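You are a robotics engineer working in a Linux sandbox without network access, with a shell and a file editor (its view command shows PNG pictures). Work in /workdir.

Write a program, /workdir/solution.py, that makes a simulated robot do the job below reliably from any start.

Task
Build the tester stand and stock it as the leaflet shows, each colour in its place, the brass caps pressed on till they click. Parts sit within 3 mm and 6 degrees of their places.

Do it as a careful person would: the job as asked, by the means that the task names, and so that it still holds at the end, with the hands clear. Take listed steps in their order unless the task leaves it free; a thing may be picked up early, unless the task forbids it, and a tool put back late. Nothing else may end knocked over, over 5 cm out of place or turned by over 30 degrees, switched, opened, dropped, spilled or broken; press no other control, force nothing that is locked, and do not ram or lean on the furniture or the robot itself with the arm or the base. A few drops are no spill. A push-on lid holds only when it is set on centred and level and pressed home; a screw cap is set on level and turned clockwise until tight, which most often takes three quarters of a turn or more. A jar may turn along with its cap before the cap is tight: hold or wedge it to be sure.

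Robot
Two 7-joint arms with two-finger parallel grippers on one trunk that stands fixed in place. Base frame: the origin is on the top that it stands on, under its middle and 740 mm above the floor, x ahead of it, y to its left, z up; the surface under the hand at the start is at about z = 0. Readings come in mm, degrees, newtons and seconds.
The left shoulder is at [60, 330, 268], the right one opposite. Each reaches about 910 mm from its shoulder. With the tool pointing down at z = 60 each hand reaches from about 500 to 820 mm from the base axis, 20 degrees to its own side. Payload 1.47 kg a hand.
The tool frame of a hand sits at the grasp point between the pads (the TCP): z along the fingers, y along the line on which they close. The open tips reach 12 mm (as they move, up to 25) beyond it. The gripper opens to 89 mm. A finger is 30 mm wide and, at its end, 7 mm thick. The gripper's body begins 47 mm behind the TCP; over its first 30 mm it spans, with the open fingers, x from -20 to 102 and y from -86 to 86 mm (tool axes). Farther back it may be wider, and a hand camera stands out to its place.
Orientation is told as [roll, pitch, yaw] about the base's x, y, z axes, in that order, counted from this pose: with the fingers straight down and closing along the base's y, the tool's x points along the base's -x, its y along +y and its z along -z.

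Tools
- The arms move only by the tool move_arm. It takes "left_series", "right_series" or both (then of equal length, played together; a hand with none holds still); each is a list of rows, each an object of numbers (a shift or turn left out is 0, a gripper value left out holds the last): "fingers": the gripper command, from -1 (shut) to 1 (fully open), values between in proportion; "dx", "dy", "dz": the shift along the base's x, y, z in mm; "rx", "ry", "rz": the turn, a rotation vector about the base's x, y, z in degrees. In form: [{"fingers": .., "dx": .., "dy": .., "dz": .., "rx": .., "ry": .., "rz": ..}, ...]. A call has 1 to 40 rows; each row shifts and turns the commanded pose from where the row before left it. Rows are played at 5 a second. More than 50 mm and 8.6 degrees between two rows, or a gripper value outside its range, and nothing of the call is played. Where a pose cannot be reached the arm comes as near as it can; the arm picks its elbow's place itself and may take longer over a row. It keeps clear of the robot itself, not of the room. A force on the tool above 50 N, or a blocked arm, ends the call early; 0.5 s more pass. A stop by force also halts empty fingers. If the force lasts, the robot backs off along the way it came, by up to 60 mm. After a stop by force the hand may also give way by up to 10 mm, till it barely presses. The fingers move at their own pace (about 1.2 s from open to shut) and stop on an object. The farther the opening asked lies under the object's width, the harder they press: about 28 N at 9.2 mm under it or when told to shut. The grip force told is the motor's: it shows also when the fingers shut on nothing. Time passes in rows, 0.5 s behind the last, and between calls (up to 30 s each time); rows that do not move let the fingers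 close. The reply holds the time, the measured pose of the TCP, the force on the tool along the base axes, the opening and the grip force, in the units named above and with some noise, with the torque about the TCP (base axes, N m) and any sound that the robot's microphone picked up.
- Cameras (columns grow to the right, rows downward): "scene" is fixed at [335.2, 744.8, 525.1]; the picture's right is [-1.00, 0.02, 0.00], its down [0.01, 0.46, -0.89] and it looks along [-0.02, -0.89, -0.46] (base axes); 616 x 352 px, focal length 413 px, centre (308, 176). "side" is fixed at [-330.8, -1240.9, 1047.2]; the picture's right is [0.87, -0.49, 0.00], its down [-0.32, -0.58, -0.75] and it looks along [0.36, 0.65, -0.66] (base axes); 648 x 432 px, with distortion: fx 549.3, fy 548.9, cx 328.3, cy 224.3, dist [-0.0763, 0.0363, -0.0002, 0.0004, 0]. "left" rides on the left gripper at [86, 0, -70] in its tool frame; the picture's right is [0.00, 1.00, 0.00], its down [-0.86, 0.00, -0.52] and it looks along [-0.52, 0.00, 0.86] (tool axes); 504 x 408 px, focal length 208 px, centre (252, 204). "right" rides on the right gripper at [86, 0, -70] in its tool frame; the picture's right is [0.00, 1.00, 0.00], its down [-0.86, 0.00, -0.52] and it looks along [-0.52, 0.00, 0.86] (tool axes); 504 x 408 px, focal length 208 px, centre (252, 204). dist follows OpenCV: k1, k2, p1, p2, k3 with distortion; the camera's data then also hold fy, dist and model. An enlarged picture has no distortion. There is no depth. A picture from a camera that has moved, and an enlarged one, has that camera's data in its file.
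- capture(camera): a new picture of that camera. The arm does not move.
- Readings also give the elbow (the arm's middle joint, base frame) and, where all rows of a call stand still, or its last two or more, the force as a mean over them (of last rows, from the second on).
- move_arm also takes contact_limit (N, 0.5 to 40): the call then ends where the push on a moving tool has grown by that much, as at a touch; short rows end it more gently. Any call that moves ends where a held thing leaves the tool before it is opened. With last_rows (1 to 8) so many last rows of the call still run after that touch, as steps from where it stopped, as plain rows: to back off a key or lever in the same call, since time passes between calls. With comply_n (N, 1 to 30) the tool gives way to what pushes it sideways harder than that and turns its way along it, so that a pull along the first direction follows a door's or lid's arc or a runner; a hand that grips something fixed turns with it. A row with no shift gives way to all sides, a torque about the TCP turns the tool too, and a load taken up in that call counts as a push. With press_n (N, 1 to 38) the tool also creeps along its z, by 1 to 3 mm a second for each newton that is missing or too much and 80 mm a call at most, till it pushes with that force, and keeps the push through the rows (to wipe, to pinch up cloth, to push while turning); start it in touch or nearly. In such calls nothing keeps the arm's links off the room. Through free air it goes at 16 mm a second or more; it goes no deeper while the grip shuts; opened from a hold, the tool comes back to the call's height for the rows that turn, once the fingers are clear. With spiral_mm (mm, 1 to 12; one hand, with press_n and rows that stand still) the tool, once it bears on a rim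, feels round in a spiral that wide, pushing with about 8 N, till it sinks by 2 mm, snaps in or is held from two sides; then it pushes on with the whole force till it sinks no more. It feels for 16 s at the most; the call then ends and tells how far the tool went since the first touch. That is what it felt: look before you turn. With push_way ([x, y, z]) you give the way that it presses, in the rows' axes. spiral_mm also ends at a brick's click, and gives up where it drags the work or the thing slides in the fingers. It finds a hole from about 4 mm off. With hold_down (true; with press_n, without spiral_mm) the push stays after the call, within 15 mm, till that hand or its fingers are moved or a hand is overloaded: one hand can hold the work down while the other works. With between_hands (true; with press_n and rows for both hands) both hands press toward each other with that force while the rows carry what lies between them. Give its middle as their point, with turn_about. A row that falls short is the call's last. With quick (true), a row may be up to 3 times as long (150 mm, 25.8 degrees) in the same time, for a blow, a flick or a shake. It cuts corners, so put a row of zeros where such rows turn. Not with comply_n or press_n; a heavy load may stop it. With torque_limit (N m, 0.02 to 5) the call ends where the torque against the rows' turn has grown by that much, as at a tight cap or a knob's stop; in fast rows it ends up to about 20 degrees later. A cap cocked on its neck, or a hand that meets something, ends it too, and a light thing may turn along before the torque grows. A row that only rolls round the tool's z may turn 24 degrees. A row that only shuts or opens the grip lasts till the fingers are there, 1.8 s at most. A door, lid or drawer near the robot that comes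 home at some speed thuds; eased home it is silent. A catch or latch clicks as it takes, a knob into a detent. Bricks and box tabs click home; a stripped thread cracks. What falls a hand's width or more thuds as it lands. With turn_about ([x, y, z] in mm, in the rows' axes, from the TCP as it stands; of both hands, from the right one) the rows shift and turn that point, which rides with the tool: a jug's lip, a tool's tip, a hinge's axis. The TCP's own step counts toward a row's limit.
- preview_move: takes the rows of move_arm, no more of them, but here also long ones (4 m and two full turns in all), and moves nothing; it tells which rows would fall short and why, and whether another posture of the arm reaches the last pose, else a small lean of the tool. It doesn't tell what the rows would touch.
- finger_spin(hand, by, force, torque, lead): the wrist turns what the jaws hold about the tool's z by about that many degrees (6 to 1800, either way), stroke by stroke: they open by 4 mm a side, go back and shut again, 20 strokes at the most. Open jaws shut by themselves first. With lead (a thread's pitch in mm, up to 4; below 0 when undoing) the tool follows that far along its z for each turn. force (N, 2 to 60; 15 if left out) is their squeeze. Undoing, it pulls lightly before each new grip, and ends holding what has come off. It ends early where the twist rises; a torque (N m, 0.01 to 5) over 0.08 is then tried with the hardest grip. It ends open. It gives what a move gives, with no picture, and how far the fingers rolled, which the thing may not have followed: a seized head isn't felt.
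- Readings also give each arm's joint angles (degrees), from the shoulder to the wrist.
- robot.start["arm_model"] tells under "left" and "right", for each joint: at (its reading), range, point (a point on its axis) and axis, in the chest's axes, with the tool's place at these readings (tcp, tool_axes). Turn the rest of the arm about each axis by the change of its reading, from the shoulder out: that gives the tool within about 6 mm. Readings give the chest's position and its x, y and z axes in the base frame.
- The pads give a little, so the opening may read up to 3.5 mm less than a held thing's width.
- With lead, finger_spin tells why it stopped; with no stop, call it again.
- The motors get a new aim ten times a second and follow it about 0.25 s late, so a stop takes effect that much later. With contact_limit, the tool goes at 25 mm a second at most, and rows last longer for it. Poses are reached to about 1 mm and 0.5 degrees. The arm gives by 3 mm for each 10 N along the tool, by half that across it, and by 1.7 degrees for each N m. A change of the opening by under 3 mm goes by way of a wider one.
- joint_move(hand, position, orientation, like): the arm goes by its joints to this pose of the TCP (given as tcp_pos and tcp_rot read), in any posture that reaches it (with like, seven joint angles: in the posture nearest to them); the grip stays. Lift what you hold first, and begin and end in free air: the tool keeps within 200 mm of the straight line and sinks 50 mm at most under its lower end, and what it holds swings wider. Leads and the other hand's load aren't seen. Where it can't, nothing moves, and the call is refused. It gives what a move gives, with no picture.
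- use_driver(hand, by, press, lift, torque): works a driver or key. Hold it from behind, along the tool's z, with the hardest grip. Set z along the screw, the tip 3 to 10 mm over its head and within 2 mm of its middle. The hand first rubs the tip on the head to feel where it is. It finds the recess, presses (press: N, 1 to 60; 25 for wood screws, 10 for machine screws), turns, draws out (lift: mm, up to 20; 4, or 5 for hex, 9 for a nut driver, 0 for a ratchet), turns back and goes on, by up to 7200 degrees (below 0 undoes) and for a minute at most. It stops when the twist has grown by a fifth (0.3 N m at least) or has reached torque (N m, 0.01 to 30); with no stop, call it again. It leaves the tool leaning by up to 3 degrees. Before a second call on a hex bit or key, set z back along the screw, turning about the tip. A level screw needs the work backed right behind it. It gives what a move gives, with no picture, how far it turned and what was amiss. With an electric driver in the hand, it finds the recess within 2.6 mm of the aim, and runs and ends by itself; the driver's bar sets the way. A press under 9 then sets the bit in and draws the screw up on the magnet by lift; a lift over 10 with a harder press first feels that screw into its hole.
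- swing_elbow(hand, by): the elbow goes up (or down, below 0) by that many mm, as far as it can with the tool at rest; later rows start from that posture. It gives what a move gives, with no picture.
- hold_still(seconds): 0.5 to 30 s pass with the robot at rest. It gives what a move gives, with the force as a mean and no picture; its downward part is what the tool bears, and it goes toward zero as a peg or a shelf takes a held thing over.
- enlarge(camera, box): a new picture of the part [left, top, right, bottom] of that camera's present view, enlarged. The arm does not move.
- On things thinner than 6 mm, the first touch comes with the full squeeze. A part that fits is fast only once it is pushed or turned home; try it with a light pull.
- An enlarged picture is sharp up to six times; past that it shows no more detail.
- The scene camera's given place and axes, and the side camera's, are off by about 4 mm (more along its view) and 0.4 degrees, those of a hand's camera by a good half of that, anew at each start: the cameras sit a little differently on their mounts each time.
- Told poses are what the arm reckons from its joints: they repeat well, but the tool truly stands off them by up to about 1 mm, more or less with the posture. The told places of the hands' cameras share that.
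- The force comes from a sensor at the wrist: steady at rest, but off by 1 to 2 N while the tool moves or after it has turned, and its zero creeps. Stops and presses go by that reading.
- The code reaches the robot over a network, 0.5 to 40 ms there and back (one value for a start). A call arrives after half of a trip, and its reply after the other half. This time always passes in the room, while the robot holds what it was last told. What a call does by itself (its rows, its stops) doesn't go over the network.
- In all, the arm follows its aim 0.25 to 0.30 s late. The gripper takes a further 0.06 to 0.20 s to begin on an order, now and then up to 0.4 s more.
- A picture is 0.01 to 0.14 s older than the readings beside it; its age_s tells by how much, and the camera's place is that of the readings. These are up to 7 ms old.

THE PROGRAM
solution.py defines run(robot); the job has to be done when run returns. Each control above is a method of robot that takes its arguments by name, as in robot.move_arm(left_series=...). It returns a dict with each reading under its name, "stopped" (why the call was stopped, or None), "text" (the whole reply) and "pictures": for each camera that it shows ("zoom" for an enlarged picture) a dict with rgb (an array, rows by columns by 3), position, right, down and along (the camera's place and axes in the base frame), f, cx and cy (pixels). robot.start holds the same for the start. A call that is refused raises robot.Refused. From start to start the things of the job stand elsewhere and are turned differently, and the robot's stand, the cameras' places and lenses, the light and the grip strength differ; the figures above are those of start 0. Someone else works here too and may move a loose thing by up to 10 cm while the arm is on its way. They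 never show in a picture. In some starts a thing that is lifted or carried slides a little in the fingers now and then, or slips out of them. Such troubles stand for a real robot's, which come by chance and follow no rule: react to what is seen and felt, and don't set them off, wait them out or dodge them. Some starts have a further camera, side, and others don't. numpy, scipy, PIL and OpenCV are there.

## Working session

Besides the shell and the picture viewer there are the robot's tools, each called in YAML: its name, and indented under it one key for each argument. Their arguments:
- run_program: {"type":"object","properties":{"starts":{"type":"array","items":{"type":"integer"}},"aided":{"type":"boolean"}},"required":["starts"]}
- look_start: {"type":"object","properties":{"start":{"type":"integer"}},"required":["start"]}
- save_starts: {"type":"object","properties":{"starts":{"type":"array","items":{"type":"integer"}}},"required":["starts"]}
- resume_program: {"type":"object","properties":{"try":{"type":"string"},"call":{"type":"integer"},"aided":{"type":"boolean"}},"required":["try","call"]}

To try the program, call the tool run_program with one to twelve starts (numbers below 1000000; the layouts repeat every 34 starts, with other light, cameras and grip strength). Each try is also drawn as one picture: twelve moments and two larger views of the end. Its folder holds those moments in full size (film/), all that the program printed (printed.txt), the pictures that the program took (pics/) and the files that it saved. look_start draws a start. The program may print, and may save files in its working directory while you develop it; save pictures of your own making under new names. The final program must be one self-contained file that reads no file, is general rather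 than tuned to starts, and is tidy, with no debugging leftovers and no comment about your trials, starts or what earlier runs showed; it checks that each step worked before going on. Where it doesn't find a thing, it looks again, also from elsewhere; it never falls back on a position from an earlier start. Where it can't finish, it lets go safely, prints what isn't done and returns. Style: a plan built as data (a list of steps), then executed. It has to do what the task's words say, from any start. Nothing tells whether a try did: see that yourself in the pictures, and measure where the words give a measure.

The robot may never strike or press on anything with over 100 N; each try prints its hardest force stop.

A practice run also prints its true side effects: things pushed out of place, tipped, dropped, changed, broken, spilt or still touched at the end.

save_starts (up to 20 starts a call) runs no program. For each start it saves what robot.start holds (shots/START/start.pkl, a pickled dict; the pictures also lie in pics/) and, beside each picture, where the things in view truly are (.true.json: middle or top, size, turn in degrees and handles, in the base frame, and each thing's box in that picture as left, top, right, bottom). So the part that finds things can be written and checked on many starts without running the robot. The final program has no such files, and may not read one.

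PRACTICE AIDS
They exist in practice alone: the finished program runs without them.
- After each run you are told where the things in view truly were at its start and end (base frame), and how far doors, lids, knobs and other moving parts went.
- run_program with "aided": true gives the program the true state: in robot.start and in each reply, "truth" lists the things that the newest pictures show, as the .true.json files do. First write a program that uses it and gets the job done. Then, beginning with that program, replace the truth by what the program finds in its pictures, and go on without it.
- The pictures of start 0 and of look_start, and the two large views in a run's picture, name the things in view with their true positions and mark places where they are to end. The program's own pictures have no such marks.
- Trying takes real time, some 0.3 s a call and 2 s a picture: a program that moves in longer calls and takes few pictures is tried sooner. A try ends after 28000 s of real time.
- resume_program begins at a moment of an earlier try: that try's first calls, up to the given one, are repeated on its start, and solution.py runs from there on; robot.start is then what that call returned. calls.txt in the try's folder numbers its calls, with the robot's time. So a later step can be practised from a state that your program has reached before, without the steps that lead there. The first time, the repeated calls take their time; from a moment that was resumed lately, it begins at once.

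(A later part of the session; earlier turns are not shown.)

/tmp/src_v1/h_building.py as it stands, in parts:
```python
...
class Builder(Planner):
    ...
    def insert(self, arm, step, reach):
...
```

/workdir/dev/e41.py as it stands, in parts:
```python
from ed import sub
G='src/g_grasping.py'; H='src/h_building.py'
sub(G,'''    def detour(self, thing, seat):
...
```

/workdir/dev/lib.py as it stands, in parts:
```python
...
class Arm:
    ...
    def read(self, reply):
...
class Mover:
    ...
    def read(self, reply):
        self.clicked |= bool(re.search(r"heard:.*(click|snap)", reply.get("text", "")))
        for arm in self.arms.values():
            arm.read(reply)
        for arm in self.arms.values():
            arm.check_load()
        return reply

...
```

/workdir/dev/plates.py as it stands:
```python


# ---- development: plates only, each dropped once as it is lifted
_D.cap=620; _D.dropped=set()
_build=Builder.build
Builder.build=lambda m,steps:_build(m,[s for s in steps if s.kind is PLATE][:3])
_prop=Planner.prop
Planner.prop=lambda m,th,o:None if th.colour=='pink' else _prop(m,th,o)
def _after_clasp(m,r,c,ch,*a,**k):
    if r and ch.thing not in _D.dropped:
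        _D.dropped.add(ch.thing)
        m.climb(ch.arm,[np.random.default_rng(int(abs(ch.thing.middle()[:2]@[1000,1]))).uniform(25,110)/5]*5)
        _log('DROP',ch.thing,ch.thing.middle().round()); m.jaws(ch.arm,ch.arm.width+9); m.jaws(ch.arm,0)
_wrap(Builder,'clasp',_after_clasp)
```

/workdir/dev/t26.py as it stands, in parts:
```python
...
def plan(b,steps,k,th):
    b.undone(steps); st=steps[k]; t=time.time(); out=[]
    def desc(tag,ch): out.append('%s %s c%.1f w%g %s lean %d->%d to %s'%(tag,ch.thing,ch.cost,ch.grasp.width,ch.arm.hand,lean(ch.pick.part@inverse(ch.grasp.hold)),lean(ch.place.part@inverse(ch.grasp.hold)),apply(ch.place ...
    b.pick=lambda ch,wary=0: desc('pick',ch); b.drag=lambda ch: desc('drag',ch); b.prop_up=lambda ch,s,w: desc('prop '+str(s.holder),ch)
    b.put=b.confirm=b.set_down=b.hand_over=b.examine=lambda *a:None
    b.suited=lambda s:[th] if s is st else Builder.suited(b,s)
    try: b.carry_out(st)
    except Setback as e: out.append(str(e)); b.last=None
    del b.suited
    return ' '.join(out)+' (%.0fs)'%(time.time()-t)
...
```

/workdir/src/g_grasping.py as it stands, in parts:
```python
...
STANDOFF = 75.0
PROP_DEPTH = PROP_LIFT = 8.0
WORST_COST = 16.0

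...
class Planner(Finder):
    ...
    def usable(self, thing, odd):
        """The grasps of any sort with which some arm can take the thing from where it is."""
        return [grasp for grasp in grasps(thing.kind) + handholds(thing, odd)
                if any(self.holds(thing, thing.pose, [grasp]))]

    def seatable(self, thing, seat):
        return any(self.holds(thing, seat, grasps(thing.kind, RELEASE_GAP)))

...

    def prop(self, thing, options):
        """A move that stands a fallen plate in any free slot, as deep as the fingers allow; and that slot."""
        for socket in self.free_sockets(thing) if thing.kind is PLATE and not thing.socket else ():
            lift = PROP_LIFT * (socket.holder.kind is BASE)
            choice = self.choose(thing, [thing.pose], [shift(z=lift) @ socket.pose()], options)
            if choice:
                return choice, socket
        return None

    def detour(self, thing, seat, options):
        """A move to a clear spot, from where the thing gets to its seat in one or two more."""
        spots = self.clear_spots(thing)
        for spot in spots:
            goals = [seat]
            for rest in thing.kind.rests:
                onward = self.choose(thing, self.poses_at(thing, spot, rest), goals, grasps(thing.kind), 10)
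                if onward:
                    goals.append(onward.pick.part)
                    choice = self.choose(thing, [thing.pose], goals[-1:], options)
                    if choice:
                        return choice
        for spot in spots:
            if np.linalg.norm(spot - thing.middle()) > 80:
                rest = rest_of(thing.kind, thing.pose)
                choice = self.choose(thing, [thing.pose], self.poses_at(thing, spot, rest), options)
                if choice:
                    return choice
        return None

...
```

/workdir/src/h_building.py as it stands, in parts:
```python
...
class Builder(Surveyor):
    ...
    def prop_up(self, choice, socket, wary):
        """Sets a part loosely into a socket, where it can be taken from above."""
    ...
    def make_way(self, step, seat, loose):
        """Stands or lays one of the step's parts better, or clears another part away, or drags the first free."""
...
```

```bash
cd /workdir && cat src/h_building.py
```

```text
# ---------------------------------------------------------------- the plan


class Step:
    """One part goes `depth` deep into its seat on the base.

    It rests on the parts of the steps in `bearers`; those of the steps in `lids` shut its way in.
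    It is pressed home with the first of `forces`; with the others in turn, if it has to click.
    """

    def __init__(self, kind, colour, seat, depth, bearers=(), forces=(8,), click=False):
        self.kind, self.colour, self.seat, self.depth = kind, colour, seat, depth
        self.bearers, self.forces, self.click, self.lids = bearers, forces, click, ()
        self.socket = self.thing = None
        self.clicked, self.tries, self.setbacks = False, 0, 0

    def __str__(self):
        return f"{Thing(self.kind, self.colour)} at {self.seat[0, 3]:+.0f} mm"


def leaflet_steps(colours):
    """The leaflet's steps in their order, for these colours of the columns."""
    columns = list(zip(colours, COLUMNS))
    cheeks = [Step(CHEEK, None, shift(x, 26, 10) @ turn(z=90), 16) for x in (-132, 132)]
    shelf = Step(SHELF, None, shift(0, 26, 70), 20, cheeks)
    bottles = [Step(BOTTLE, colour, shift(x, 26, 75), 15, [shelf]) for colour, x in columns]
    jars = [Step(JAR, colour, shift(x, -32, 10), 16) for colour, x in columns]
    plates = [Step(PLATE, colour, shift(x, -72, 10), 16) for colour, x in columns]
    posts = [Step(POST, None, shift(x, 70, 10), 16) for x in (-110, 110)]
    sign = Step(SIGN, None, shift(0, 70, 166), 66, posts)
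    caps = sign.lids = [Step(CAP, None, shift(z=212) @ post.seat, 10, [post], (8, 13, 18), True) for post in posts]
    return [*cheeks, shelf, *bottles, *jars, *plates, *posts, sign, *caps]


# ---------------------------------------------------------------- keeping track of the table


class Surveyor(Planner):
    """Knows the things of the job and where their seats are."""

    def __init__(self, robot):
        super().__init__(robot)
        self.base, self.leaflet, self.rack, self.board = (Thing(kind) for kind in (BASE, LEAFLET, RACK, BOARD))
        layout = leaflet_steps(COLOURS)
        self.seats = [Socket(step.kind, self.base, step.seat) for step in layout]
        self.sockets = [Socket(kind, self.rack, T) for kind, T, _ in RACK_PLACES] + self.seats
        self.parts = sorted((Thing(step.kind, step.colour) for step in layout),
                            key=lambda part: all(part.kind is not kind for kind, *_ in RACK_PLACES))
        self.things = [self.base, self.leaflet, self.rack, self.board, *self.parts]
        self.locked, self.movable = [], self.parts

    def missing(self):
        return [thing for thing in self.things if thing.pose is None]

    def find(self, things, views):
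        """Searches the views for those of the things that have no pose."""
        for thing in things:
            if thing.pose is None and thing not in self.locked:
                fit = self.search(thing, views)
                if fit and convincing(fit) and fit.count > len(thing.kind.edges) / 8:
                    self.settle(thing, fit.pose)
                    self.track(thing, views)

    def refresh(self, views):
        """Searches the views for what is lost, and for what is not at its place any more."""
        if views:
            self.find(self.things, views)
            gone = []
            for thing in self.resting(*self.locked):
                if (thing.pose is not None and refuted(self.still_fit(thing, self.sights(thing, views)))
                        and not self.track(thing, views)):
                    self.settle(thing, None)
                    gone.append(thing)
            self.find(gone, views)

    def examine(self, thing):
        """Looks at a part closely from all round, to be sure how it lies."""
        views = self.look_round(thing.middle(), max(90, thing.kind.radius + 30))
        if views:
            poses = [fit.pose for fit in (self.near_fit(thing, views), self.search(thing, views)) if fit]
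            fit = max((self.tried(thing, views, T @ way) for T in poses for way in (np.eye(4), thing.kind.flip)), key=merit)
            self.settle(thing, fit.pose if plausible(fit) else None)
            if thing.pose is not None:
                self.track(thing, views)
            self.refresh(views)
        thing.doubtful = thing.pose is None

    def survey(self):
        """Finds everything on the table, and gives the steps that the leaflet shows."""
        flat, views, colours = [self.base, self.rack, self.board], [], None
        self.keep_out = fences(680, -520, 520) + [UNSEEN]
        for again in range(3):
            views += self.sweep(UNSEEN_TOP + 30, bool(again))
            for arm in self.arms.values():
                arm.cast = colour_cast([arm.wide["rgb"]] + [view.rgb for view in views if view.arm is arm])
            for count in (1, 4):
                self.find(self.things[:count], views)
                self.calibrate(flat, views)
            self.find(self.parts, views)
            colours = self.leaflet.pose is not None and self.read_leaflet(self.leaflet, views)
            if colours and not self.missing():
                break
        if not colours or self.base.pose is None:
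            raise Setback("the base is not found" if colours else "the leaflet cannot be read")
        sides = [thing.middle()[1] for thing in self.resting()]
        self.keep_out = fences(self.leaflet.pose[0, 3] + 238, min(sides) - 120, max(sides) + 120)
        for arm in reversed(self.arms.values()):
            views += self.circle(arm, min(
                (thing for thing in flat if thing.pose is not None),
                key=lambda t: abs(np.linalg.norm(t.middle() - SHOULDER[arm.hand]) - 450) - 130 * (t is self.base)).middle())
        self.calibrate(flat, views)
        for thing in self.resting():
            thing.doubtful = not thing.upright()
        steps = leaflet_steps(colours)
        for step, socket in zip(steps, self.seats):
            step.socket = socket
        return steps

    def seat(self, step):
        """Where the part has to end, given how the base and the bearers really stand."""
        T = step.socket.pose()
        if len(step.bearers) == 1:
            bearer, = step.bearers
            drawn = bearer.socket.pose()
            return matched(bearer.kind, bearer.thing.pose, drawn) @ inverse(drawn) @ T
        if step.bearers:
            left, right = (apply(b.thing.pose, UP * b.kind.corners[:, 2].max()) for b in step.bearers)
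            return pose([*(left + right)[:2] / 2, T[2, 3]]) @ turn(z=heading(right - left))
        return T

    def suited(self, step):
        return [thing for thing in self.parts if (thing.kind, thing.colour) == (step.kind, step.colour)]

    def undone(self, steps):
        """Notes which part sits in each seat, and gives the steps that are still to do."""
        for step in steps:
            step.thing = next((thing for thing in self.suited(step) if thing.socket is step.socket), None)
            step.clicked &= step.thing is not None
        done = [step for step in steps if step.thing and step.click == step.clicked]
        self.locked = [fast.thing for step in done for fast in ([step] if step.click else step.bearers)]
        self.movable = [thing for thing in self.parts if thing not in [step.thing for step in done]]
        return [step for step in steps if step not in done]


# ---------------------------------------------------------------- building

WIGGLES = (1.0, 1.7, 2.5, 3.3)
PECKS = sorted(lattice(span(1.8, 0.9), span(0.7, 0.7), [0]), key=lambda spot: np.linalg.norm(spot * [1, 1.5, 0]))[1:]
TRIES = 14


class Builder(Surveyor):
    """Carries out the steps."""

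    def approach(self, choice, wary):
        """Brings the hand down to a thing and gives its pose; if wary, checks its neighbours too."""
        thing, arm, grasp = choice.thing, choice.arm, choice.grasp
        self.park(self.other(arm))
        self.hover(arm, choice.pick.part @ inverse(grasp.hold), choice.pick.joints)
        wide = [self.look(arm)] if wary else []
        for other in self.resting(thing) if wary else ():
            near = not other.socket and min(solid_distance(solid, thing.middle()) for solid in other.solids()) < 160
            if near and refuted(self.still_fit(other, self.sights(other, wide))) and not self.track(other, wide):
                raise Setback(f"the {other} is not where it was")
        views = []
        for height in (22, 0):
            views.append(self.look(arm, thing.corners()))
            if not self.follow(thing, views):
                self.settle(thing, None)
                raise Setback(f"the {thing} is not where it was")
            part = matched(thing.kind, thing.pose, choice.pick.part)
            if misfit(thing.kind, part, choice.pick.part) > 12:
                thing.doubtful = not thing.upright()
                raise Setback(f"the {thing} has moved")
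            tool = part @ inverse(grasp.hold)
            free = False
            if not height and lies_flat(thing.kind, part):
                self.grope(arm, tool, grasp)
            else:
                free = self.glide(arm, shift(z=height) @ tool, 30 if height else 3,
                                  width=grasp.opening, contact_limit=8 if height else 5)
            if arm.tool[2, 3] > tool[2, 3] + height + 3:
                thing.doubtful = not free
                thing.misses.append(tool)
                raise Setback(f"the hand does not get down to the {thing}")
        return part

    def pick(self, choice, wary):
        """Takes a thing and lifts it clear."""
        thing = choice.thing
        if not self.clasp(choice, self.approach(choice, wary)):
            thing.doubtful = True
            thing.misses.append(choice.arm.tool)
            raise Setback(f"the jaws missed the {thing}")
        self.rise(choice.arm)

    def drag(self, choice):
        """Presses lightly on a thing and draws it along."""
        thing, arm = choice.thing, choice.arm
        thing.misses.clear()
        self.approach(choice, False)
        thing.doubtful = True
        self.lower(arm, 8)
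        way = choice.place.part @ inverse(choice.pick.part)
        self.play(arm, np.outer([0] * 3 + [0.05] * 20, [*way[:3, 3], 0, 0, 0]), press_n=3, push_way=[0, 0, -1])
        self.ease(arm)
        self.rise(arm)
        self.jaws(arm, OPEN)
        self.settle(thing, way @ thing.pose)

    def grope(self, arm, tool, grasp):
        """Feels for the floor beside a flat part, and lifts the tips so that they just clear it as they shut."""
        if self.glide(arm, shift(z=7) @ tool, 4, contact_limit=5):
            self.lower(arm, 14)
            self.glide(arm, shift(z=(tip_reach(grasp.opening) - tip_reach(grasp.width)) * tool[2, 2]) @ arm.tool)

    def clasp(self, choice, part):
        """Shuts the jaws on the thing, which has the pose `part`; tells whether they hold it."""
        thing, arm, grasp = choice.thing, choice.arm, choice.grasp
        self.jaws(arm, 0)
        if max(grasp.width - 3.8, 1.5) < arm.width < grasp.width + 2:
            offset = twist_between(arm.tool, arm.tool @ grasp.hold, part)
            arm.load, arm.gripped, thing.socket, thing.lost_at = thing, arm.width, None, None
            arm.hold = twisted(np.eye(4), offset * [1, 0, 1, 0, 1, 0])[0] @ grasp.hold
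        return bool(arm.load)

    def hand_over(self, give, take):
        """Passes the load from the hand of the move `give` to that of the move `take`."""
        thing, giver, taker = give.thing, give.arm, take.arm
        self.travel(giver, give.place.joints)
        self.travel(taker, take.pick.joints)
        if not self.track_load(giver, [self.look(giver), self.look(giver, thing.corners())]):
            raise Setback(f"the {thing} is not seen in the fingers")
        part = matched(thing.kind, thing.pose, take.pick.part)
        tool = part @ inverse(take.grasp.hold)
        self.glide(taker, tool @ shift(z=-STANDOFF), width=take.grasp.width + SPARE)
        if self.glide(taker, tool, 5, contact_limit=4):
            giver.load = None
            giver.load = None if self.clasp(take, part) else thing
        free = taker if giver.load else giver
        self.jaws(free, free.width + RELEASE_GAP + 1)
        self.glide(free, free.aim @ shift(z=-STANDOFF), 8)
        self.park(free)
        if giver.load:
            raise Setback(f"the {taker.hand} hand does not get hold of the {thing}")

    def glance(self, arm, step):
        """A wide and a close view of the load and its seat."""
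        near = np.vstack([arm.load.corners(), apply(self.seat(step), step.kind.corners)])
        return [self.look(arm), self.look(arm, near)]

    def take_aim(self, arm, step, views):
        """Sees where the seat is; gives the tool's goal."""
        if not self.track(step.socket.holder, views[-2:]):
            raise Setback(f"the {step.socket.holder} is not where it was")
        for bearer in (under.thing for under in step.bearers):
            fit = self.fit(bearer, self.sights(bearer, views), bearer.pose, SWAYED, bearer.pose)
            if fit.edges > 0.4:
                bearer.pose = fit.pose
            elif fit.edges < 0.3 and refuted(fit):
                raise Setback(f"the {bearer} is not where it was")
        return matched(step.kind, self.seat(step), arm.load.pose) @ inverse(arm.hold)

    def line_up(self, arm, step, slid):
        """Brings the load, which may have slid, to just above its seat; tells whether the way was free."""
        views = self.glance(arm, step)
        if slid and not self.track_load(arm, views):
            raise Setback(f"the {arm.load} is not seen in the fingers")
        if not self.glide(arm, shift(z=step.depth + 5) @ self.take_aim(arm, step, views), contact_limit=5):
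            return False
        tool = self.take_aim(arm, step, views + self.glance(arm, step))
        for _ in range(3):
            if misfit(step.kind, shift(z=arm.tool[2, 3] - tool[2, 3]) @ tool @ arm.hold, arm.load.pose) < 0.6:
                break
            self.glide(arm, shift(z=step.depth + 4) @ tool @ inverse(arm.tool) @ arm.aim, contact_limit=5)
        return True

    def lower(self, arm, distance):
        """Lets the tool down slowly, till it has gone that far or touches something."""
        rows = int(np.ceil(distance))
        for done in range(0, rows, 40):
            if self.climb(arm, [-distance / rows] * min(rows - done, 40), contact_limit=3)["stopped"]:
                return

    def sink(self, arm, step):
        """Lowers the load into its seat and tells whether it is home.

        Where it catches it is wiggled; over bearers, which would sway along, it is set on anew.
        """
        def proud():
            return arm.load.pose[2, 3] - self.seat(step)[2, 3]

        aim = arm.aim
        self.lower(arm, proud() + 1)
        remedies, before = list(PECKS if step.bearers else WIGGLES), step.depth - 2
        while proud() > 2.5 and (remedies or proud() < before - 2) and not (step.click and self.clicked):
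            sinking, before = proud() < before - 2, proud()
            if sinking:
                self.push(arm, 6, int(3 + min(proud(), 30) / 3))
            elif step.bearers:
                spot = apply(aim, remedies.pop(0)) - arm.aim[:3, 3]
                self.play(arm, np.c_[[2.5 * UP, spot * [1, 1, 0]], np.zeros((2, 3))])
                self.lower(arm, proud() + 1)
            else:
                self.wiggle(arm, remedies.pop(0))
        for k, force in enumerate(step.forces):
            if -3 < proud() < step.depth - 4 and not (k and self.clicked):
                self.push(arm, force, 4)
        self.ease(arm)
        return self.clicked if step.click else abs(proud()) < 2.5

    def release(self, arm):
        arm.load = None
        self.jaws(arm, arm.width + RELEASE_GAP + 1)
        self.rise(arm)

    def put(self, arm, step, reach):
        """Carries the load to the step's seat, puts it in and lets go."""
        thing, taken, self.clicked = arm.load, arm.hold, False
        self.hover(arm, reach.part @ inverse(arm.hold), reach.joints)
        for slid in (True, True, False, True):
            if not slid:
                arm.hold, thing.pose = taken, arm.tool @ taken
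            if self.line_up(arm, step, slid) and self.sink(arm, step) or step.click and self.clicked:
                thing.pose, thing.socket, step.clicked = step.socket.pose(), step.socket, step.click
                return self.release(arm)
            self.track_load(arm, [self.look(arm), self.look(arm, thing.corners())])
            tool = matched(step.kind, self.seat(step), thing.pose) @ inverse(arm.hold)
            if arm.tool[2, 3] < tool[2, 3] + step.depth - 3:
                self.glide(arm, pose([*arm.tool[:2, 3], tool[2, 3] + step.depth + 3], tool[:3, :3]), 3, contact_limit=8)
            self.rise(arm)
        thing.doubtful = True
        raise Setback(f"the {thing} does not go in")

    def confirm(self, arm, thing, step):
        """Checks by sight that the part stays in its seat, right down in it and the right way round."""
        views = [self.look(arm), self.look(arm, thing.corners())]
        self.track(step.socket.holder, views)
        if step.clicked:
            return
        sights = self.sights(thing, views)
        fit = likeliest([self.still_fit(thing, sights), self.fit(thing, sights, shift(z=8) @ thing.pose, PROUD)], 0.15)
        turned = max((self.fit(thing, sights, fit.pose @ way, STILL) for way in (thing.kind.flip, turn(z=90))), key=sharpness)
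        fit = likeliest([fit, turned], 0.06)
        if plausible(fit):
            self.settle(thing, fit.pose)
        elif not self.track(thing, views):
            self.settle(thing, None)
        if thing.socket is not step.socket:
            thing.doubtful = fit is not turned or not plausible(fit)
            raise Setback(f"the {thing} is not seen in its seat")

    def set_down(self, arm, reach):
        """Carries the load to a clear spot, lowers it till it rests there and lets go."""
        thing = arm.load
        self.hover(arm, reach.part @ inverse(arm.hold), reach.joints)
        self.track_load(arm, [self.look(arm), self.look(arm, thing.corners())])
        tool = matched(thing.kind, reach.part, thing.pose) @ inverse(arm.hold)
        if self.glide(arm, shift(z=8) @ tool, contact_limit=4):
            self.lower(arm, 10)
        self.release(arm)
        if not self.track(thing, [self.look(arm), self.look(arm, thing.corners())]):
            self.settle(thing, None)
            raise Setback(f"the {thing} does not stay where it was put")

    def carry_out(self, step):
        """Puts a part into the step's seat, or makes a move that has to come before that."""
        loose = [thing for thing in self.suited(step) if thing in self.movable and thing.pose is not None]
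        for thing in loose:
            if thing.doubtful:
                self.examine(thing)
        loose = [thing for thing in loose if thing.pose is not None]
        if not step.click and any(thing.socket is step.socket for thing in loose):
            return
        if not loose or self.base.pose is None:
            raise Setback("the part or the base is not found")
        if any(lid.clicked for lid in step.lids):
            raise Setback("the way into the seat is shut")
        seat, self.whim = self.seat(step), max(step.setbacks - 1, 0)
        nudge = first(self.nudge(thing) for thing in loose if len(thing.misses) > 2)
        if nudge:
            return self.drag(nudge)
        choices = [self.choose(thing, [thing.pose], [seat], grasps(thing.kind)) for thing in loose]
        direct = min(filter(None, choices), key=lambda choice: choice.cost, default=None)
        moves = [direct] if direct else first(self.relay(thing, seat) for thing in loose)
        if not moves:
            return self.make_way(step, seat, loose)
        self.pick(moves[0], wary=not step.setbacks)
        if not direct:
            self.hand_over(*moves)
        self.put(moves[-1].arm, step, moves[-1].place)
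        self.confirm(moves[-1].arm, moves[-1].thing, step)

    def prop_up(self, choice, socket, wary):
        """Sets a part loosely into a socket, where it can be taken from above."""
        thing, holder = choice.thing, socket.holder
        step = Step(thing.kind, thing.colour, inverse(holder.pose) @ choice.place.part, PROP_DEPTH, forces=())
        step.socket = Socket(thing.kind, holder, step.seat)
        self.pick(choice, wary)
        self.put(choice.arm, step, choice.place)
        self.settle(thing, socket.pose())
        step.socket = socket
        self.confirm(choice.arm, thing, step)

    def make_way(self, step, seat, loose):
        """Stands or lays one of the step's parts better, or clears another part away, or drags the first free."""
        wary, choice = not step.setbacks, None
        for odd, thing in itertools.product((False, True), loose):
            options = not choice and self.seatable(thing, seat) and self.usable(thing, odd)
            if options:
                propping = self.prop(thing, options)
                if propping:
                    return self.prop_up(*propping, wary)
                choice = self.detour(thing, seat, options)
        movable = [thing for thing in self.movable if thing.pose is not None]
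        choice = choice or first(self.clearing(thing, seat, movable) for thing in loose)
        if choice:
            self.pick(choice, wary)
            return self.set_down(choice.arm, choice.place)
        nudge = first(self.nudge(thing) for thing in loose if not thing.socket and self.seatable(thing, seat))
        if nudge:
            return self.drag(nudge)
        for thing in loose:
            thing.doubtful = True
        raise Setback("there is no way to take the part")

    def unload(self, arm):
        """Puts the load down at a clear spot, if the arm reaches one."""
        thing, grasp = arm.load, Grasp(0, arm.gripped, arm.gripped + RELEASE_GAP, arm.hold)
        self.rise(arm)
        self.park(self.other(arm))
        for lift, rest, spot in itertools.product((0, 5, 15), thing.kind.rests, self.clear_spots(thing)):
            goals = [shift(z=lift) @ T for goal in self.poses_at(thing, spot, rest) for T in alike(thing.kind, goal)]
            reach = self.reach(arm, thing, grasp, self.approaches(thing, grasp, goals, grasp.opening), 10)
            if reach:
                return self.set_down(arm, reach)

    def let_go(self, arm):
        """Frees the hand and lifts it; a load is first put down, at worst right where it is."""
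        if arm.load:
            with contextlib.suppress(Setback):
                self.unload(arm)
        if arm.load:
            arm.load.doubtful = True
            self.glide(arm, shift(z=-arm.load.corners()[:, 2].min() - 3) @ arm.aim, contact_limit=4)
        if arm.load or arm.squeeze > 2:
            self.release(arm)
        self.rise(arm)

    def recover(self, step):
        """Frees the hands and finds out how things stand after a setback in this step, if any."""
        for arm in self.arms.values():
            if arm.load or np.abs(arm.joints - PARKED).max() > 12:
                self.let_go(arm)
                self.jaws(arm, OPEN)
                self.refresh([self.look(arm)])
        for thing in self.missing():
            if thing.pose is None and thing.lost_at is not None:
                place, thing.lost_at = thing.lost_at * [1, 1, 0], None
                self.refresh(self.look_round(place))
        stuck = step and step.setbacks % 3 == 0
        if stuck or self.missing():
            views = self.sweep(CRUISE, True)
            for thing in self.suited(step) if stuck and views else ():
                if thing.doubtful and thing.pose is not None and not thing.socket:
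                    self.settle(thing, None)
            self.refresh(views)

    def build(self, steps):
        """Does the steps in their order, till a last look all round shows that they hold."""
        upset, reviewed, last = False, False, None
        for _ in range(4 * len(steps)):
            step = None
            try:
                if upset:
                    upset = False
                    self.recover(last)
                undone = self.undone(steps)
                due = [step for step in undone if step.kind is undone[0].kind and step.tries < TRIES]
                if due:
                    step, reviewed = min(due, key=lambda step: step.setbacks // 3), False
                    step.tries += 1
                    self.carry_out(step)
                elif undone or reviewed:
                    return
                else:
                    reviewed = True
                    self.refresh(self.look_round(self.base.middle(), 170))
            except Setback as trouble:
                print(f"{step or 'looking round'}: {trouble}")
                upset, last = True, step
                if step:
                    step.setbacks += 1

    def withdraw(self):
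        """Leaves both hands empty and clear of the work."""
        for arm in self.arms.values():
            for action in (self.let_go, self.park):
                with contextlib.suppress(Setback):
                    action(arm)
```

```bash
cd /workdir && cat src/e_motion.py; tail -14 src/b_arm.py
```

```text
# ---------------------------------------------------------------- moving

CRUISE = 120.0
HOVER = 110.0
UNSEEN_TOP = 245.0
UNSEEN = block((500, 1800, UNSEEN_TOP), (550, 0, UNSEEN_TOP / 2))

# Leeway to things, mast, own arm and other arm, of the hand and below it, that makes a posture easy.
AT_EASE = (0, 0, 25, 0, 0, 0)

# Each search for a way tries so many more stopovers, which have a load so much above its ends.
ROUTE_SEARCHES = ((0, 0, 0), (40, -100, 60), (200, -100, 110), (60, 110, 170), (150, 110, 500), (400, -500, 500))


def fences(wall, right, left):
    """Solids that keep the arms off the wall, and out of the unseen room beside the table's ends."""
    return [block((200, 4000, 4000), (wall + 100, 0, 0)),
            *(block((600, 600, 2000), (-130, y, 0)) for y in (min(right, -520) - 300, max(left, 520) + 300))]


class Setback(Exception):
    """A step did not work out and has to be planned afresh."""


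class Arm:
    """One arm: its readings, its commanded pose, its camera's error and what it holds."""

    def __init__(self, hand):
        self.hand = hand
        self.mount, self.cast = np.eye(4), np.ones(3)
        self.aim = self.wide = self.load = self.hold = self.gripped = None

    def read(self, reply):
        def value(name):
            return np.array(reply[f"{self.hand}_{name}"], float)

        attitude = Rotation.from_euler("xyz", value("tcp_rot"), degrees=True).as_matrix()
        self.tool = pose(value("tcp_pos"), attitude) @ DOWN
        self.joints, self.force = value("joint angles"), value("force")
        self.width, self.squeeze = float(value("width")), float(value("grasp_force"))
        if self.aim is None or max(gap(self.aim, self.tool)) > 2.5:
            self.aim = self.tool
        if self.load:
            self.load.pose = self.tool @ self.hold

    def check_load(self):
        """The jaws shut further when their load slips out."""
        if self.load and self.width < self.gripped - 2.5:
            thing, self.load = self.load, None
            thing.lose()
            raise Setback(f"the {thing} slipped out of the fingers")

    def body(self):
        """Balls that fill the hand and its load, in the tool frame."""
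        balls = hand_balls(self.width)
        return np.vstack([balls, carried(self.hold, self.load.kind.balls)]) if self.load else balls

    def limbs(self):
        return np.vstack(link_balls(self.hand, link_poses(self.hand, self.joints)))

    def balls(self):
        return np.vstack([self.limbs(), carried(self.tool, self.body())])


class Mover:
    """Moves the two arms among the things that are known to stand on the table."""

    def __init__(self, robot):
        self.robot = robot
        self.arms = {hand: Arm(hand) for hand in HANDS}
        self.things, self.keep_out, self.clicked = [], [], False
        self.random = np.random.default_rng(0)
        self.read(robot.start)

    def read(self, reply):
        self.clicked |= bool(re.search(r"heard:.*(click|snap)", reply.get("text", "")))
        for arm in self.arms.values():
            arm.read(reply)
        for arm in self.arms.values():
            arm.check_load()
        return reply

    def other(self, arm):
        return self.arms[HANDS[arm.hand == HANDS[0]]]

    def resting(self, *but):
        """The things with a known place on the table."""
        held = [arm.load for arm in self.arms.values()]
        return [thing for thing in self.things if thing.pose is not None and thing not in (*but, *held)]

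    def solids(self, *but):
        return [solid for thing in self.resting(*but) for solid in thing.solids()]

    def arm_room(self, arm, joints, body, solids, others=None):
        """Room that the links have to spare in each posture: to things, mast, arm and other arm."""
        links = link_poses(arm.hand, joints)
        limbs, tool = link_balls(arm.hand, links), carried(links[-1], body)
        moving = np.concatenate(limbs[1:], -2)
        far_end = np.concatenate([moving, tool], -2)
        others = self.other(arm).balls() if others is None else others
        return np.stack([room(moving, solids + self.keep_out + [TABLE]) - 20, room(moving, MAST) - 15,
                         self_room(limbs, tool) - 22, ball_room(far_end, others) - 35], -1)

    def leeway(self, arm, joints, floor):
        """Each kind of room that an arm on its way has to spare, for each posture."""
        body, solids = arm.body(), self.solids()
        tool = carried(link_poses(arm.hand, joints)[-1], body)
        return np.c_[self.arm_room(arm, joints, body, solids),
                     room(tool, solids + self.keep_out + MAST) - 30,
                     (tool[..., 2] - tool[..., 3]).min(-1) - floor]

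    def open_way(self, arm, a, b, spare, floor):
        """Whether the joints can go straight from a to b; `spare` is the leeway at both ends."""
        count = int(np.clip(np.abs((b - a) * [1, 1, 1, 0.8, 0.5, 0.5, 0.3]).sum() / 3, 3, 60))
        joints = np.linspace(a, b, count + 1)
        path = link_poses(arm.hand, joints)[-1][:, :3, 3]
        bulge = np.linalg.norm(path - np.linspace(path[0], path[-1], count + 1), axis=1).max()
        if bulge > 150 or path[:, 2].min() < min(path[0, 2], path[-1, 2]) - 35:
            return False
        from_ends = np.abs(joints[:, None] - [a, b]).max(-1)
        needed = np.minimum(np.min(spare + from_ends[..., None] / 4, 1), 0) - 2
        return all((self.leeway(arm, joints[part], floor) >= needed[part]).all()
                   for part in (slice(2, None, 4), np.arange(count + 1) % 4 != 2))

    def nearest_posture(self, arm, tool, like):
        joints = postures(arm.hand, tool, 1.0)
        return joints[np.argmin(((joints - like) ** 2).sum(1))] if len(joints) else None

    def stopovers(self, arm, goal, count):
        """Postures that a way round things may lead through."""
        out, line = [PARKED], np.linspace(arm.joints, goal, 5)
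        tools = link_poses(arm.hand, line)[-1]
        tools[:, :3, 3] = np.linspace(tools[0, :3, 3], tools[-1, :3, 3], 5)
        for tool, like in zip(tools, line):
            out += [self.nearest_posture(arm, shift(z=lift) @ tool, like) for lift in (20, 50, 85, 130, 170, 260)]
        out = [joints for joints in out if joints is not None]
        pairs = np.array(out + [arm.joints, goal])[self.random.integers(len(out) + 2, size=(2, count))]
        share = self.random.random((count, 1))
        scatter = self.random.normal(size=(count, 7)) * self.random.uniform(0, 40, (count, 1))
        mixed = pairs[0] * share + pairs[1] * (1 - share) + scatter
        return np.vstack([out, mixed[joint_slack(mixed) > 4]])

    def route(self, arm, goal, floor):
        """The postures along a short free way to the goal; a load is carried as low as may be."""
        nodes = np.array([arm.joints, goal])
        spare = self.leeway(arm, nodes, floor)
        tested = {}
        for count, least, most in ROUTE_SEARCHES:
            if count:
                extra = self.stopovers(arm, goal, count)
                leeway = self.leeway(arm, extra, floor)
                clear = leeway.min(1) > 0
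                nodes, spare = np.vstack([nodes, extra[clear]]), np.vstack([spare, leeway[clear]])
            change = np.abs(nodes[:, None] - nodes)
            height = spare[:, -1] - spare[:2, -1].max()
            barred = ((height < least) | (height > most)) & (np.arange(len(nodes)) > 1) & bool(arm.load)
            cost = 45 + change.max(-1) + change[..., :6].sum(-1) / 2 + np.maximum(height, 0) * bool(arm.load)
            cost[(change[..., :6].max(-1) > 110) | barred] = np.inf
            for _ in range(count + 2):
                for pair, free in tested.items():
                    if not free:
                        cost[pair] = cost[pair[::-1]] = np.inf
                before = dijkstra(cost, indices=0, return_predecessors=True)[1]
                if before[1] < 0:
                    break
                chain = [1]
                while chain[0]:
                    chain.insert(0, before[chain[0]])
                for a, b in zip(chain, chain[1:]):
                    if (a, b) not in tested:
                        tested[a, b] = self.open_way(arm, nodes[a], nodes[b], spare[[a, b]], floor)
                    if not tested[a, b]:
                        break
                else:
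                    return nodes[chain[1:]]
        raise Setback(f"no free way for the {arm.hand} arm")

    def joint_move(self, arm, tool, like):
        """Moves by the joints; tells whether the robot took the order."""
        attitude = Rotation.from_matrix((tool @ DOWN)[:3, :3]).as_euler("xyz", degrees=True)
        try:
            reply = self.robot.joint_move(hand=arm.hand, position=tool[:3, 3].tolist(),
                                          orientation=attitude.tolist(), like=like.tolist())
        except self.robot.Refused:
            return False
        arm.aim = tool
        if self.read(reply)["stopped"]:
            raise Setback(f"the {arm.hand} arm was stopped on its way")
        return True

    def swing(self, arm, joints, splits=2):
        """Goes to a posture. A move that the robot refuses is split up, and at last made in rows."""
        tool = link_poses(arm.hand, joints)[-1]
        if self.joint_move(arm, tool, joints):
            return
        if splits:
            self.swing(arm, (arm.joints + joints) / 2, splits - 1)
            self.swing(arm, joints, splits - 1)
        elif not self.glide(arm, tool, contact_limit=10) or max(gap(arm.tool, tool)) > 8:
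            raise Setback(f"the {arm.hand} arm does not get through")

    def travel(self, arm, goal, floor=CRUISE):
        """Takes the arm to a posture, with hand and load above the loose things."""
        for _ in range(3 if np.abs(arm.joints - goal).max() > 1 else 0):
            for joints in self.route(arm, goal, floor):
                self.swing(arm, joints)
                if np.abs(arm.joints - joints).max() > 25:
                    break
            else:
                return
        if max(gap(arm.tool, link_poses(arm.hand, goal)[-1])) > 8:
            raise Setback(f"the {arm.hand} arm does not get through")

    def park(self, arm, floor=CRUISE):
        if np.abs(arm.joints - PARKED).max() > 12:
            self.travel(arm, PARKED, floor)

    def play(self, arm, steps, width=None, **options):
        """Plays steps (shift, rotation vector); the jaws set out for `width` with the first."""
        rows = [dict(zip(("dx", "dy", "dz", "rx", "ry", "rz"), map(float, step))) for step in steps]
        if width is not None:
            rows[0]["fingers"] = float(np.clip(2 * width / OPEN - 1, -1, 1))
        for step in steps:
            arm.aim = pose(arm.aim[:3, 3] + step[:3], (turn(*step[3:]) @ arm.aim)[:3, :3])
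        reply = self.read(self.robot.move_arm(**{f"{arm.hand}_series": rows}, **options))
        if reply["stopped"] or "press_n" in options:
            arm.aim = arm.tool
        return reply

    def glide(self, arm, tool, stride=30.0, **options):
        """Takes the tool straight to a pose; tells whether it got there without a stop."""
        change = np.r_[tool[:3, 3] - arm.aim[:3, 3], rotvec(tool @ inverse(arm.aim))]
        count = max(np.linalg.norm(change[:3]) / stride, np.linalg.norm(change[3:]) / 6, 1)
        count = min(int(np.ceil(count)), 40)
        return not self.play(arm, [change / count] * count, **options)["stopped"]

    def climb(self, arm, strides, **options):
        """Moves the tool up, or down, by each of the strides."""
        return self.play(arm, np.outer(strides, [0, 0, 1, 0, 0, 0]), **options)

    def push(self, arm, force, rows):
        """Presses straight down and gives way to the sides."""
        return self.play(arm, np.zeros((rows, 6)), press_n=force, comply_n=2, push_way=[0, 0, -1])

    def wiggle(self, arm, radius):
        """Goes once round a small circle while pressing lightly down."""
        circle = radius * spokes(8)
        shifts = np.diff(np.vstack([0 * UP, circle, circle[0], 0 * UP]), axis=0)
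        self.play(arm, np.c_[shifts, 0 * shifts], press_n=3, push_way=[0, 0, -1])

    def ease(self, arm):
        """Ends a push, which has left the commanded pose below the true one."""
        if not self.joint_move(arm, arm.tool, arm.joints):
            self.climb(arm, [0.8 * max(arm.force[2], 0)])
        arm.aim = arm.tool

    def jaws(self, arm, width):
        self.play(arm, np.zeros((1, 6)), width)

    def hover_height(self, arm, tool):
        """How far above this pose the hand and its load are clear of everything."""
        lifts = np.arange(0, 300, 10.0)
        balls = carried(np.array([shift(z=lift) @ tool for lift in lifts]), arm.body())
        clear = (room(balls, self.solids()) > 33) & ((balls[..., 2] - balls[..., 3]).min(1) > CRUISE + 3)
        return lifts[np.argmax(clear) if clear.any() else -1]

    def hover(self, arm, tool, like):
        """Takes the arm to a place above a pose of the tool, in a posture near `like`."""
        for lift in np.linspace(self.hover_height(arm, tool), HOVER, 8):
            joints = self.nearest_posture(arm, shift(z=lift) @ tool, like)
            if joints is not None and np.abs(joints - like).max() < 60:
                return self.travel(arm, joints)
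        raise Setback(f"out of the {arm.hand} arm's reach")

    def rise(self, arm):
        """Lifts the hand straight up till it is free to travel, gently at first."""
        height = self.hover_height(arm, arm.tool)
        if height:
            strides = np.diff(np.minimum(np.cumsum([0, 4, 8, 12, 16] + [25] * 12), height))
            self.climb(arm, strides[strides > 0])




def strain(hand, joints):
    """How awkward postures are: elbow low or aside, joints near their ends, arm stretched."""
    links = link_poses(hand, joints)
    elbow, wrist = (links[k][..., :3, 3] - SHOULDER[hand] for k in (2, 4))
    aside = np.abs((elbow * unit(np.cross(wrist, UP))).sum(-1))
    ends = np.minimum(joints - LIMITS[:, 0], LIMITS[:, 1] - joints)
    return (aside / 120 + np.maximum(60 - elbow[..., 2], 0) / 40
            + (np.maximum(14 - ends, 0) ** 2).sum(-1) / 50
            + (np.abs(joints[..., [0, 2, 4]]) ** 2).sum(-1) / 150 ** 2
            + np.maximum(np.linalg.norm(wrist, axis=-1) - 600, 0) ** 2 / 500)
```

```bash
cd /workdir && cat dev/ed.py && python3 - <<'E'
import sys; sys.path.insert(0,'dev')
from ed import sub
import re
s=open('src/g_grasping.py').read()
a=s.index('    def prop(self'); b=s.index('    def detour(self')
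s=s[:a]+s[b:]
s=s.replace("PROP_DEPTH = PROP_LIFT = 8.0\n","")
open('src/g_grasping.py','w').write(s)
s=open('src/h_building.py').read()
a=s.index('    def prop_up(self'); b=s.index('    def make_way(self')
s=s[:a]+s[b:]
s=s.replace("""            options = not choice and self.seatable(thing, seat) and self.usable(thing, odd)
            if options:
                propping = self.prop(thing, options)
                if propping:
                    return self.prop_up(*propping, wary)
                choice = self.detour(thing, seat, options)
""","""            options = not choice and self.seatable(thing, seat) and self.usable(thing, odd)
            if options:
                choice = self.detour(thing, seat, options)
""")
open('src/h_building.py','w').write(s)
s=open('dev/dbg.py').read()
s='\n'.join(l for l in s.split('\n') if 'prop_up' not in l)
open('dev/dbg.py','w').write(s)
s=open('dev/plates.py').read()
s='\n'.join(l for l in s.split('\n') if 'prop' not in l)
open('dev/plates.py','w').write(s)
s=open('dev/t26.py').read()
s=s.replace("; b.prop_up=lambda ch,s,w: desc('prop '+str(s.holder),ch)","")
open('dev/t26.py','w').write(s)
E
./build.sh; for s in 102 103 104 112; do echo == $s; grep -E "##|DROP|PICK|EXAMINED|DRAG|SINK" runs/033_start$s/log.txt | cut -c1-150; done
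```

```text
def sub(path, old, new, count=1):
    path='/workdir/'+path
    s=open(path).read(); assert old in s, (path, old); open(path,'w').write(s.replace(old,new,count))
== 102
  81  207 PICK purple name plate [ 333. -440.   26.] tilt 0 right 4.7 w4 lean -30 to [ 192. -329.   27.] tilt 0
  92  226 DROP purple name plate [ 332. -440.   55.]
  94  229 ## purple name plate at -93 mm: the purple name plate slipped out of the fingers
 106  249 EXAMINED purple name plate ([330.0, -439.0, 27.0], 9)
 106  249 PICK purple name plate [ 330. -439.   27.] tilt 8 right 4.5 w4 lean -30 to [ 192. -329.   27.] tilt 0
 130  294 SINK purple name plate at -93 mm False proud 16.5 calls 6 at [ 0.7  0.1 16.5 -0.1 -0.1  0.1]
 146  316 SINK purple name plate at -93 mm False proud 15.8 calls 6 at [ 1.5  0.2 15.8  0.   0.1 -0. ]
 162  337 SINK purple name plate at -93 mm False proud 17.1 calls 6 at [-0.1 -0.3 17.1 -0.1  0.1 -0. ]
 179  360 SINK purple name plate at -93 mm False proud 15.3 calls 6 at [ 1.3 -0.3 15.3 -0.3  0.   0.2]
 182  362 ## purple name plate at -93 mm: the purple name plate does not go in
 201  391 EXAMINED purple name plate ([537.0, -329.0, 18.0], 0)
 201  391 PICK purple name plate [ 537. -329.   18.] tilt 0 right 3.8 w42 lean -45 to [ 191. -328.   28.] tilt 0
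 218  421 SINK purple name plate at -93 mm True proud -0.5 calls 3 at [ 0.1  0.7 -0.5 -0.1 -0.1 -0.1]
 222  425 PICK pink name plate [ 223. -437.   26.] tilt 0 right 4.5 w4 lean -15 to [ 254. -334.   28.] tilt 0
 231  438 DROP pink name plate [ 221. -437.   86.]
 233  440 ## pink name plate at -31 mm: the pink name plate slipped out of the fingers
 245  468 EXAMINED pink name plate ([231.0, -441.0, 18.0], 96)
 245  468 PICK pink name plate [ 231. -441.   18.] tilt 96 right 2.9 w34 lean 0 to [ 540. -325.    2.] tilt 89
 265  524 PICK pink name plate [ 540. -328.   11.] tilt 89 right 4.9 w42 lean 60 to [ 560. -685.   17.] tilt 0
 284  561 PICK pink name plate [ 560. -685.   17.] tilt 0 right 1.5 w42 lean 30 to [ 254. -334.   28.] tilt 0
 303  596 SINK pink name plate at -31 mm True proud -0.1 calls 3 at [ 0.2  0.4 -0.1 -0.2  0.1  0.1]
 307  600 PICK green name plate [ 388. -441.   26.] tilt 0 right 0.8 w42 lean -8 to [ 316. -342.   27.] tilt 0
 315  612 DROP green name plate [ 386. -442.  119.]
 317  615 ## green name plate at +31 mm: the green name plate slipped out of the fingers
 347  677 EXAMINED green name plate ([388.0, -421.0, 19.0], 84)
 347  677 PICK green name plate [ 388. -421.   19.] tilt 84 right 2.6 w34 lean 0 to [ 540. -325.    2.] tilt 89
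 349  691 ## green name plate at +31 mm: the green name plate has moved
 361  709 EXAMINED green name plate ([389.0, -421.0, 17.0], 88)
 361  709 PICK green name plate [ 389. -421.   17.] tilt 87 right 3.0 w34 lean -29 to [ 540. -325.    2.] tilt 89
 363  717 ## green name plate at +31 mm: the green name plate has moved
 391  765 EXAMINED green name plate ([388.0, -422.0, 19.0], 83)
 391  765 PICK green name plate [ 388. -422.   19.] tilt 83 right 3.2 w34 lean 0 to [ 540. -325.    2.] tilt 89
 399  788 ## green name plate at +31 mm: the jaws missed the green name plate
 415  810 EXAMINED green name plate ([381.0, -391.0, 6.0], 78)
 415  810 PICK green name plate [ 381. -391.    6.] tilt 78 right 4.0 w42 lean -82 to [ 540. -325.    2.] tilt 89
 436  859 ## Not done: cheek at -132 mm; cheek at +132 mm; shelf at +0 mm; purple serum bottle at -93 mm; pink serum bottle at -31 mm; green serum bot
== 103
  43  105 PICK purple name plate [ 334. -437.   26.] tilt 0 right 2.9 w42 lean 15 to [ 208. -127.   27.] tilt 0
  53  124 DROP purple name plate [ 335. -437.   62.]
  55  127 ## purple name plate at -93 mm: the purple name plate slipped out of the fingers
  68  152 EXAMINED purple name plate ([338.0, -435.0, 30.0], 17)
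  68  152 PICK purple name plate [ 338. -435.   30.] tilt 17 right 4.0 w4 lean 8 to [ 208. -127.   27.] tilt 0
  87  193 SINK purple name plate at -93 mm True proud 0.2 calls 5 at [-0.6  0.2  0.2  0.3 -0.3 -0.3]
  91  196 PICK pink name plate [ 224. -437.   26.] tilt 0 right 4.7 w4 lean 15 to [ 208. -189.   27.] tilt 0
  99  212 ## pink name plate at -31 mm: the pink name plate slipped out of the fingers
 111  231 EXAMINED pink name plate ([246.0, -447.0, 16.0], 107)
 111  231 PICK cheek [ 239. -495.   49.] tilt 0 right 1.0 w50 lean 0 to [ 460. -301.   40.] tilt 0
 118  254 DROP cheek [ 240. -495.   81.]
 120  257 ## pink name plate at -31 mm: the cheek slipped out of the fingers
 124  261 PICK cheek [ 240. -495.   49.] tilt 0 right 0.7 w50 lean 8 to [ 460. -301.   40.] tilt 0
 141  289 PICK pink name plate [ 246. -447.   16.] tilt 106 right 2.4 w42 lean 90 to [ 560. -241.    2.] tilt 89
 161  324 PICK pink name plate [ 562. -241.    2.] tilt 90 right 2.6 w34 lean 8 to [ 560. -361.    2.] tilt 89
 165  334 ## pink name plate at -31 mm: the pink name plate is not where it was
 189  375 PICK green name plate [ 389. -437.   26.] tilt 0 right 3.5 w42 lean -15 to [ 208. -251.   27.] tilt 0
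 198  394 DROP green name plate [ 389. -437.  132.]
 200  396 ## green name plate at +31 mm: the green name plate slipped out of the fingers
 214  418 EXAMINED green name plate ([389.0, -440.0, 33.0], 74)
 214  418 PICK green name plate [ 389. -440.   33.] tilt 73 right 8.9 w4 lean 52 to [ 208. -251.   27.] tilt 0
 237  464 SINK green name plate at +31 mm True proud 0.5 calls 3 at [ 0.3 -0.   0.5  0.1 -0.1 -0. ]
 250  485 EXAMINED pink name plate ([562.0, -325.0, 2.0], 90)
 250  485 PICK pink name plate [ 562. -325.    2.] tilt 89 right 2.8 w42 lean -90 to [ 560. -241.    2.] tilt 89
 259  508 ## pink name plate at -31 mm: the pink name plate slipped out of the fingers
 272  532 EXAMINED pink name plate ([559.0, -327.0, 2.0], 90)
 272  532 PICK pink name plate [ 559. -327.    2.] tilt 89 right 3.1 w34 lean 29 to [ 560. -241.    2.] tilt 89
 290  567 PICK pink name plate [ 559. -238.   11.] tilt 90 right 3.4 w34 lean 0 to [ 560. -361.    2.] tilt 89
 309  609 ## Not done: cheek at -132 mm; cheek at +132 mm; shelf at +0 mm; purple serum bottle at -93 mm; pink serum bottle at -31 mm; green serum bot
== 104
  41   99 PICK purple name plate [ 335. -337.   26.] tilt 0 right 3.5 w42 lean 15 to [ 510. -113.   27.] tilt 0
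  50  119 DROP purple name plate [ 335. -337.  100.]
  52  122 ## purple name plate at -93 mm: the purple name plate slipped out of the fingers
  64  143 EXAMINED purple name plate ([319.0, -332.0, 16.0], 104)
  64  143 PICK purple name plate [ 319. -332.   16.] tilt 103 right 6.4 w42 lean -90 to [ 160. -637.    2.] tilt 89
  82  186 PICK purple name plate [ 160. -639.    2.] tilt 90 right 3.8 w34 lean 22 to [ 160. -197.    2.] tilt 89
 101  222 PICK purple name plate [ 161. -198.   11.] tilt 89 right 3.6 w34 lean 22 to [220. -37.   2.] tilt 89
 109  237 ## purple name plate at -93 mm: the jaws missed the purple name plate
 121  257 EXAMINED purple name plate ([163.0, -197.0, 3.0], 90)
 121  257 PICK purple name plate [ 163. -197.    3.] tilt 90 right 4.2 w34 lean -51 to [220. -37.   2.] tilt 89
 139  290 PICK purple name plate [216. -33.  11.] tilt 90 left 6.8 w42 lean 60 to [420. 363.  17.] tilt 0
 161  332 PICK purple name plate [420. 363.  17.] tilt 0 left 0.4 w42 lean 0 to [ 510. -113.   27.] tilt 0
 178  367 SINK purple name plate at -93 mm True proud -1.0 calls 3 at [-0.1  0.4 -1.  -0.1  0.2 -0.1]
 182  370 PICK pink name plate [ 225. -337.   26.] tilt 0 right 5.8 w4 lean 45 to [ 448. -111.   27.] tilt 0
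 193  390 DROP pink name plate [ 225. -336.   55.]
 195  392 ## pink name plate at -31 mm: the pink name plate slipped out of the fingers
 207  412 EXAMINED pink name plate ([224.0, -337.0, 26.0], 0)
 207  412 PICK pink name plate [ 224. -337.   26.] tilt 0 right 5.8 w4 lean 37 to [ 448. -111.   27.] tilt 0
 234  458 SINK pink name plate at -31 mm False proud 3.6 calls 9 at [-1.  -0.7  3.6 -0.  -0.2 -0.2]
 251  486 SINK pink name plate at -31 mm False proud 3.9 calls 8 at [-0.6  0.3  3.9  0.1 -0.1  0.3]
 269  512 SINK pink name plate at -31 mm False proud 3.1 calls 9 at [-1.1 -0.4  3.1  0.  -0.   0.1]
 286  539 SINK pink name plate at -31 mm False proud 3.5 calls 8 at [-0.2 -0.1  3.5  0.1 -0.1  0.1]
 290  543 ## pink name plate at -31 mm: the pink name plate does not go in
 311  574 EXAMINED pink name plate ([419.0, -17.0, 18.0], 0)
 311  574 PICK pink name plate [419. -17.  18.] tilt 0 left 1.1 w42 lean 0 to [ 449. -112.   27.] tilt 0
 332  613 SINK pink name plate at -31 mm True proud -1.0 calls 5 at [-0.1 -0.5 -1.  -0.1  0.  -0.1]
 336  616 PICK green name plate [ 390. -337.   26.] tilt 0 right 1.4 w42 lean -8 to [ 386. -111.   27.] tilt 0
 347  635 DROP green name plate [ 390. -337.  107.]
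 349  638 ## green name plate at +31 mm: the green name plate slipped out of the fingers
 365  666 EXAMINED green name plate ([390.0, -337.0, 27.0], 180)
 365  666 PICK green name plate [ 390. -337.   27.] tilt 179 right 4.5 w42 lean 165 to [ 160. -637.   17.] tilt 179
 383  702 ## Not done: cheek at -132 mm; cheek at +132 mm; shelf at +0 mm; purple serum bottle at -93 mm; pink serum bottle at -31 mm; green serum bot
== 112
  42  104 PICK purple name plate [ 344. -340.   26.] tilt 0 right 3.8 w42 lean 15 to [208. -27.  27.] tilt 0
  52  126 DROP purple name plate [ 345. -339.  136.]
  54  129 ## purple name plate at -93 mm: the purple name plate slipped out of the fingers
  66  150 EXAMINED purple name plate ([330.0, -336.0, 18.0], 104)
  66  150 PICK purple name plate [ 330. -336.   18.] tilt 103 right 3.2 w42 lean 105 to [ 560. -239.    2.] tilt 89
  86  201 PICK purple name plate [ 559. -239.    2.] tilt 90 right 2.8 w34 lean 0 to [ 520. -119.    2.] tilt 89
  90  211 ## purple name plate at -93 mm: the purple name plate is not where it was
 102  229 EXAMINED purple name plate ([472.0, -260.0, 2.0], 90)
 102  229 PICK purple name plate [ 472. -260.    2.] tilt 89 right 3.2 w34 lean 8 to [ 560. -239.    2.] tilt 89
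 121  264 PICK purple name plate [ 561. -243.   11.] tilt 89 right 3.0 w34 lean 0 to [ 520. -119.    2.] tilt 89
 139  299 PICK purple name plate [ 517. -119.   11.] tilt 89 right 6.6 w42 lean 60 to [200. 401.  17.] tilt 0
 158  334 PICK purple name plate [200. 401.  17.] tilt 0 right 2.6 w42 lean -22 to [208. -27.  27.] tilt 0
 178  369 SINK purple name plate at -93 mm True proud 0.3 calls 3 at [-0.4  0.4  0.3 -0.1  0.1  0.2]
 182  372 PICK pink name plate [ 234. -337.   26.] tilt 0 left 4.8 w4 lean 8 to [208. -90.  27.] tilt 0
 193  391 DROP pink name plate [ 235. -337.  100.]
 195  393 ## pink name plate at -31 mm: the pink name plate slipped out of the fingers
 209  419 EXAMINED pink name plate ([231.0, -343.0, 34.0], 71)
 209  419 PICK pink name plate [ 231. -343.   34.] tilt 71 right 3.0 w34 lean -23 to [ 560. -239.   21.] tilt 89
 214  438 ## pink name plate at -31 mm: the hand does not get down to the pink name plate
 225  455 EXAMINED pink name plate ([230.0, -345.0, 34.0], 71)
 225  455 PICK pink name plate [ 230. -345.   34.] tilt 70 right 3.4 w34 lean 23 to [ 560. -239.   21.] tilt 89
 241  491 PICK pink name plate [ 559. -237.   25.] tilt 89 right 2.4 w4 lean -82 to [ 520. -119.   21.] tilt 89
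 257  522 PICK pink name plate [ 520. -119.   21.] tilt 90 left 10.8 w4 lean 60 to [208. -90.  27.] tilt 0
 277  559 SINK pink name plate at -31 mm True proud 0.1 calls 3 at [ 0.8 -0.1  0.1 -0.   0.1 -0.3]
 283  568 ## Not done: cheek at -132 mm; cheek at +132 mm; shelf at +0 mm; purple serum bottle at -93 mm; pink serum bottle at -31 mm; green serum bot
```

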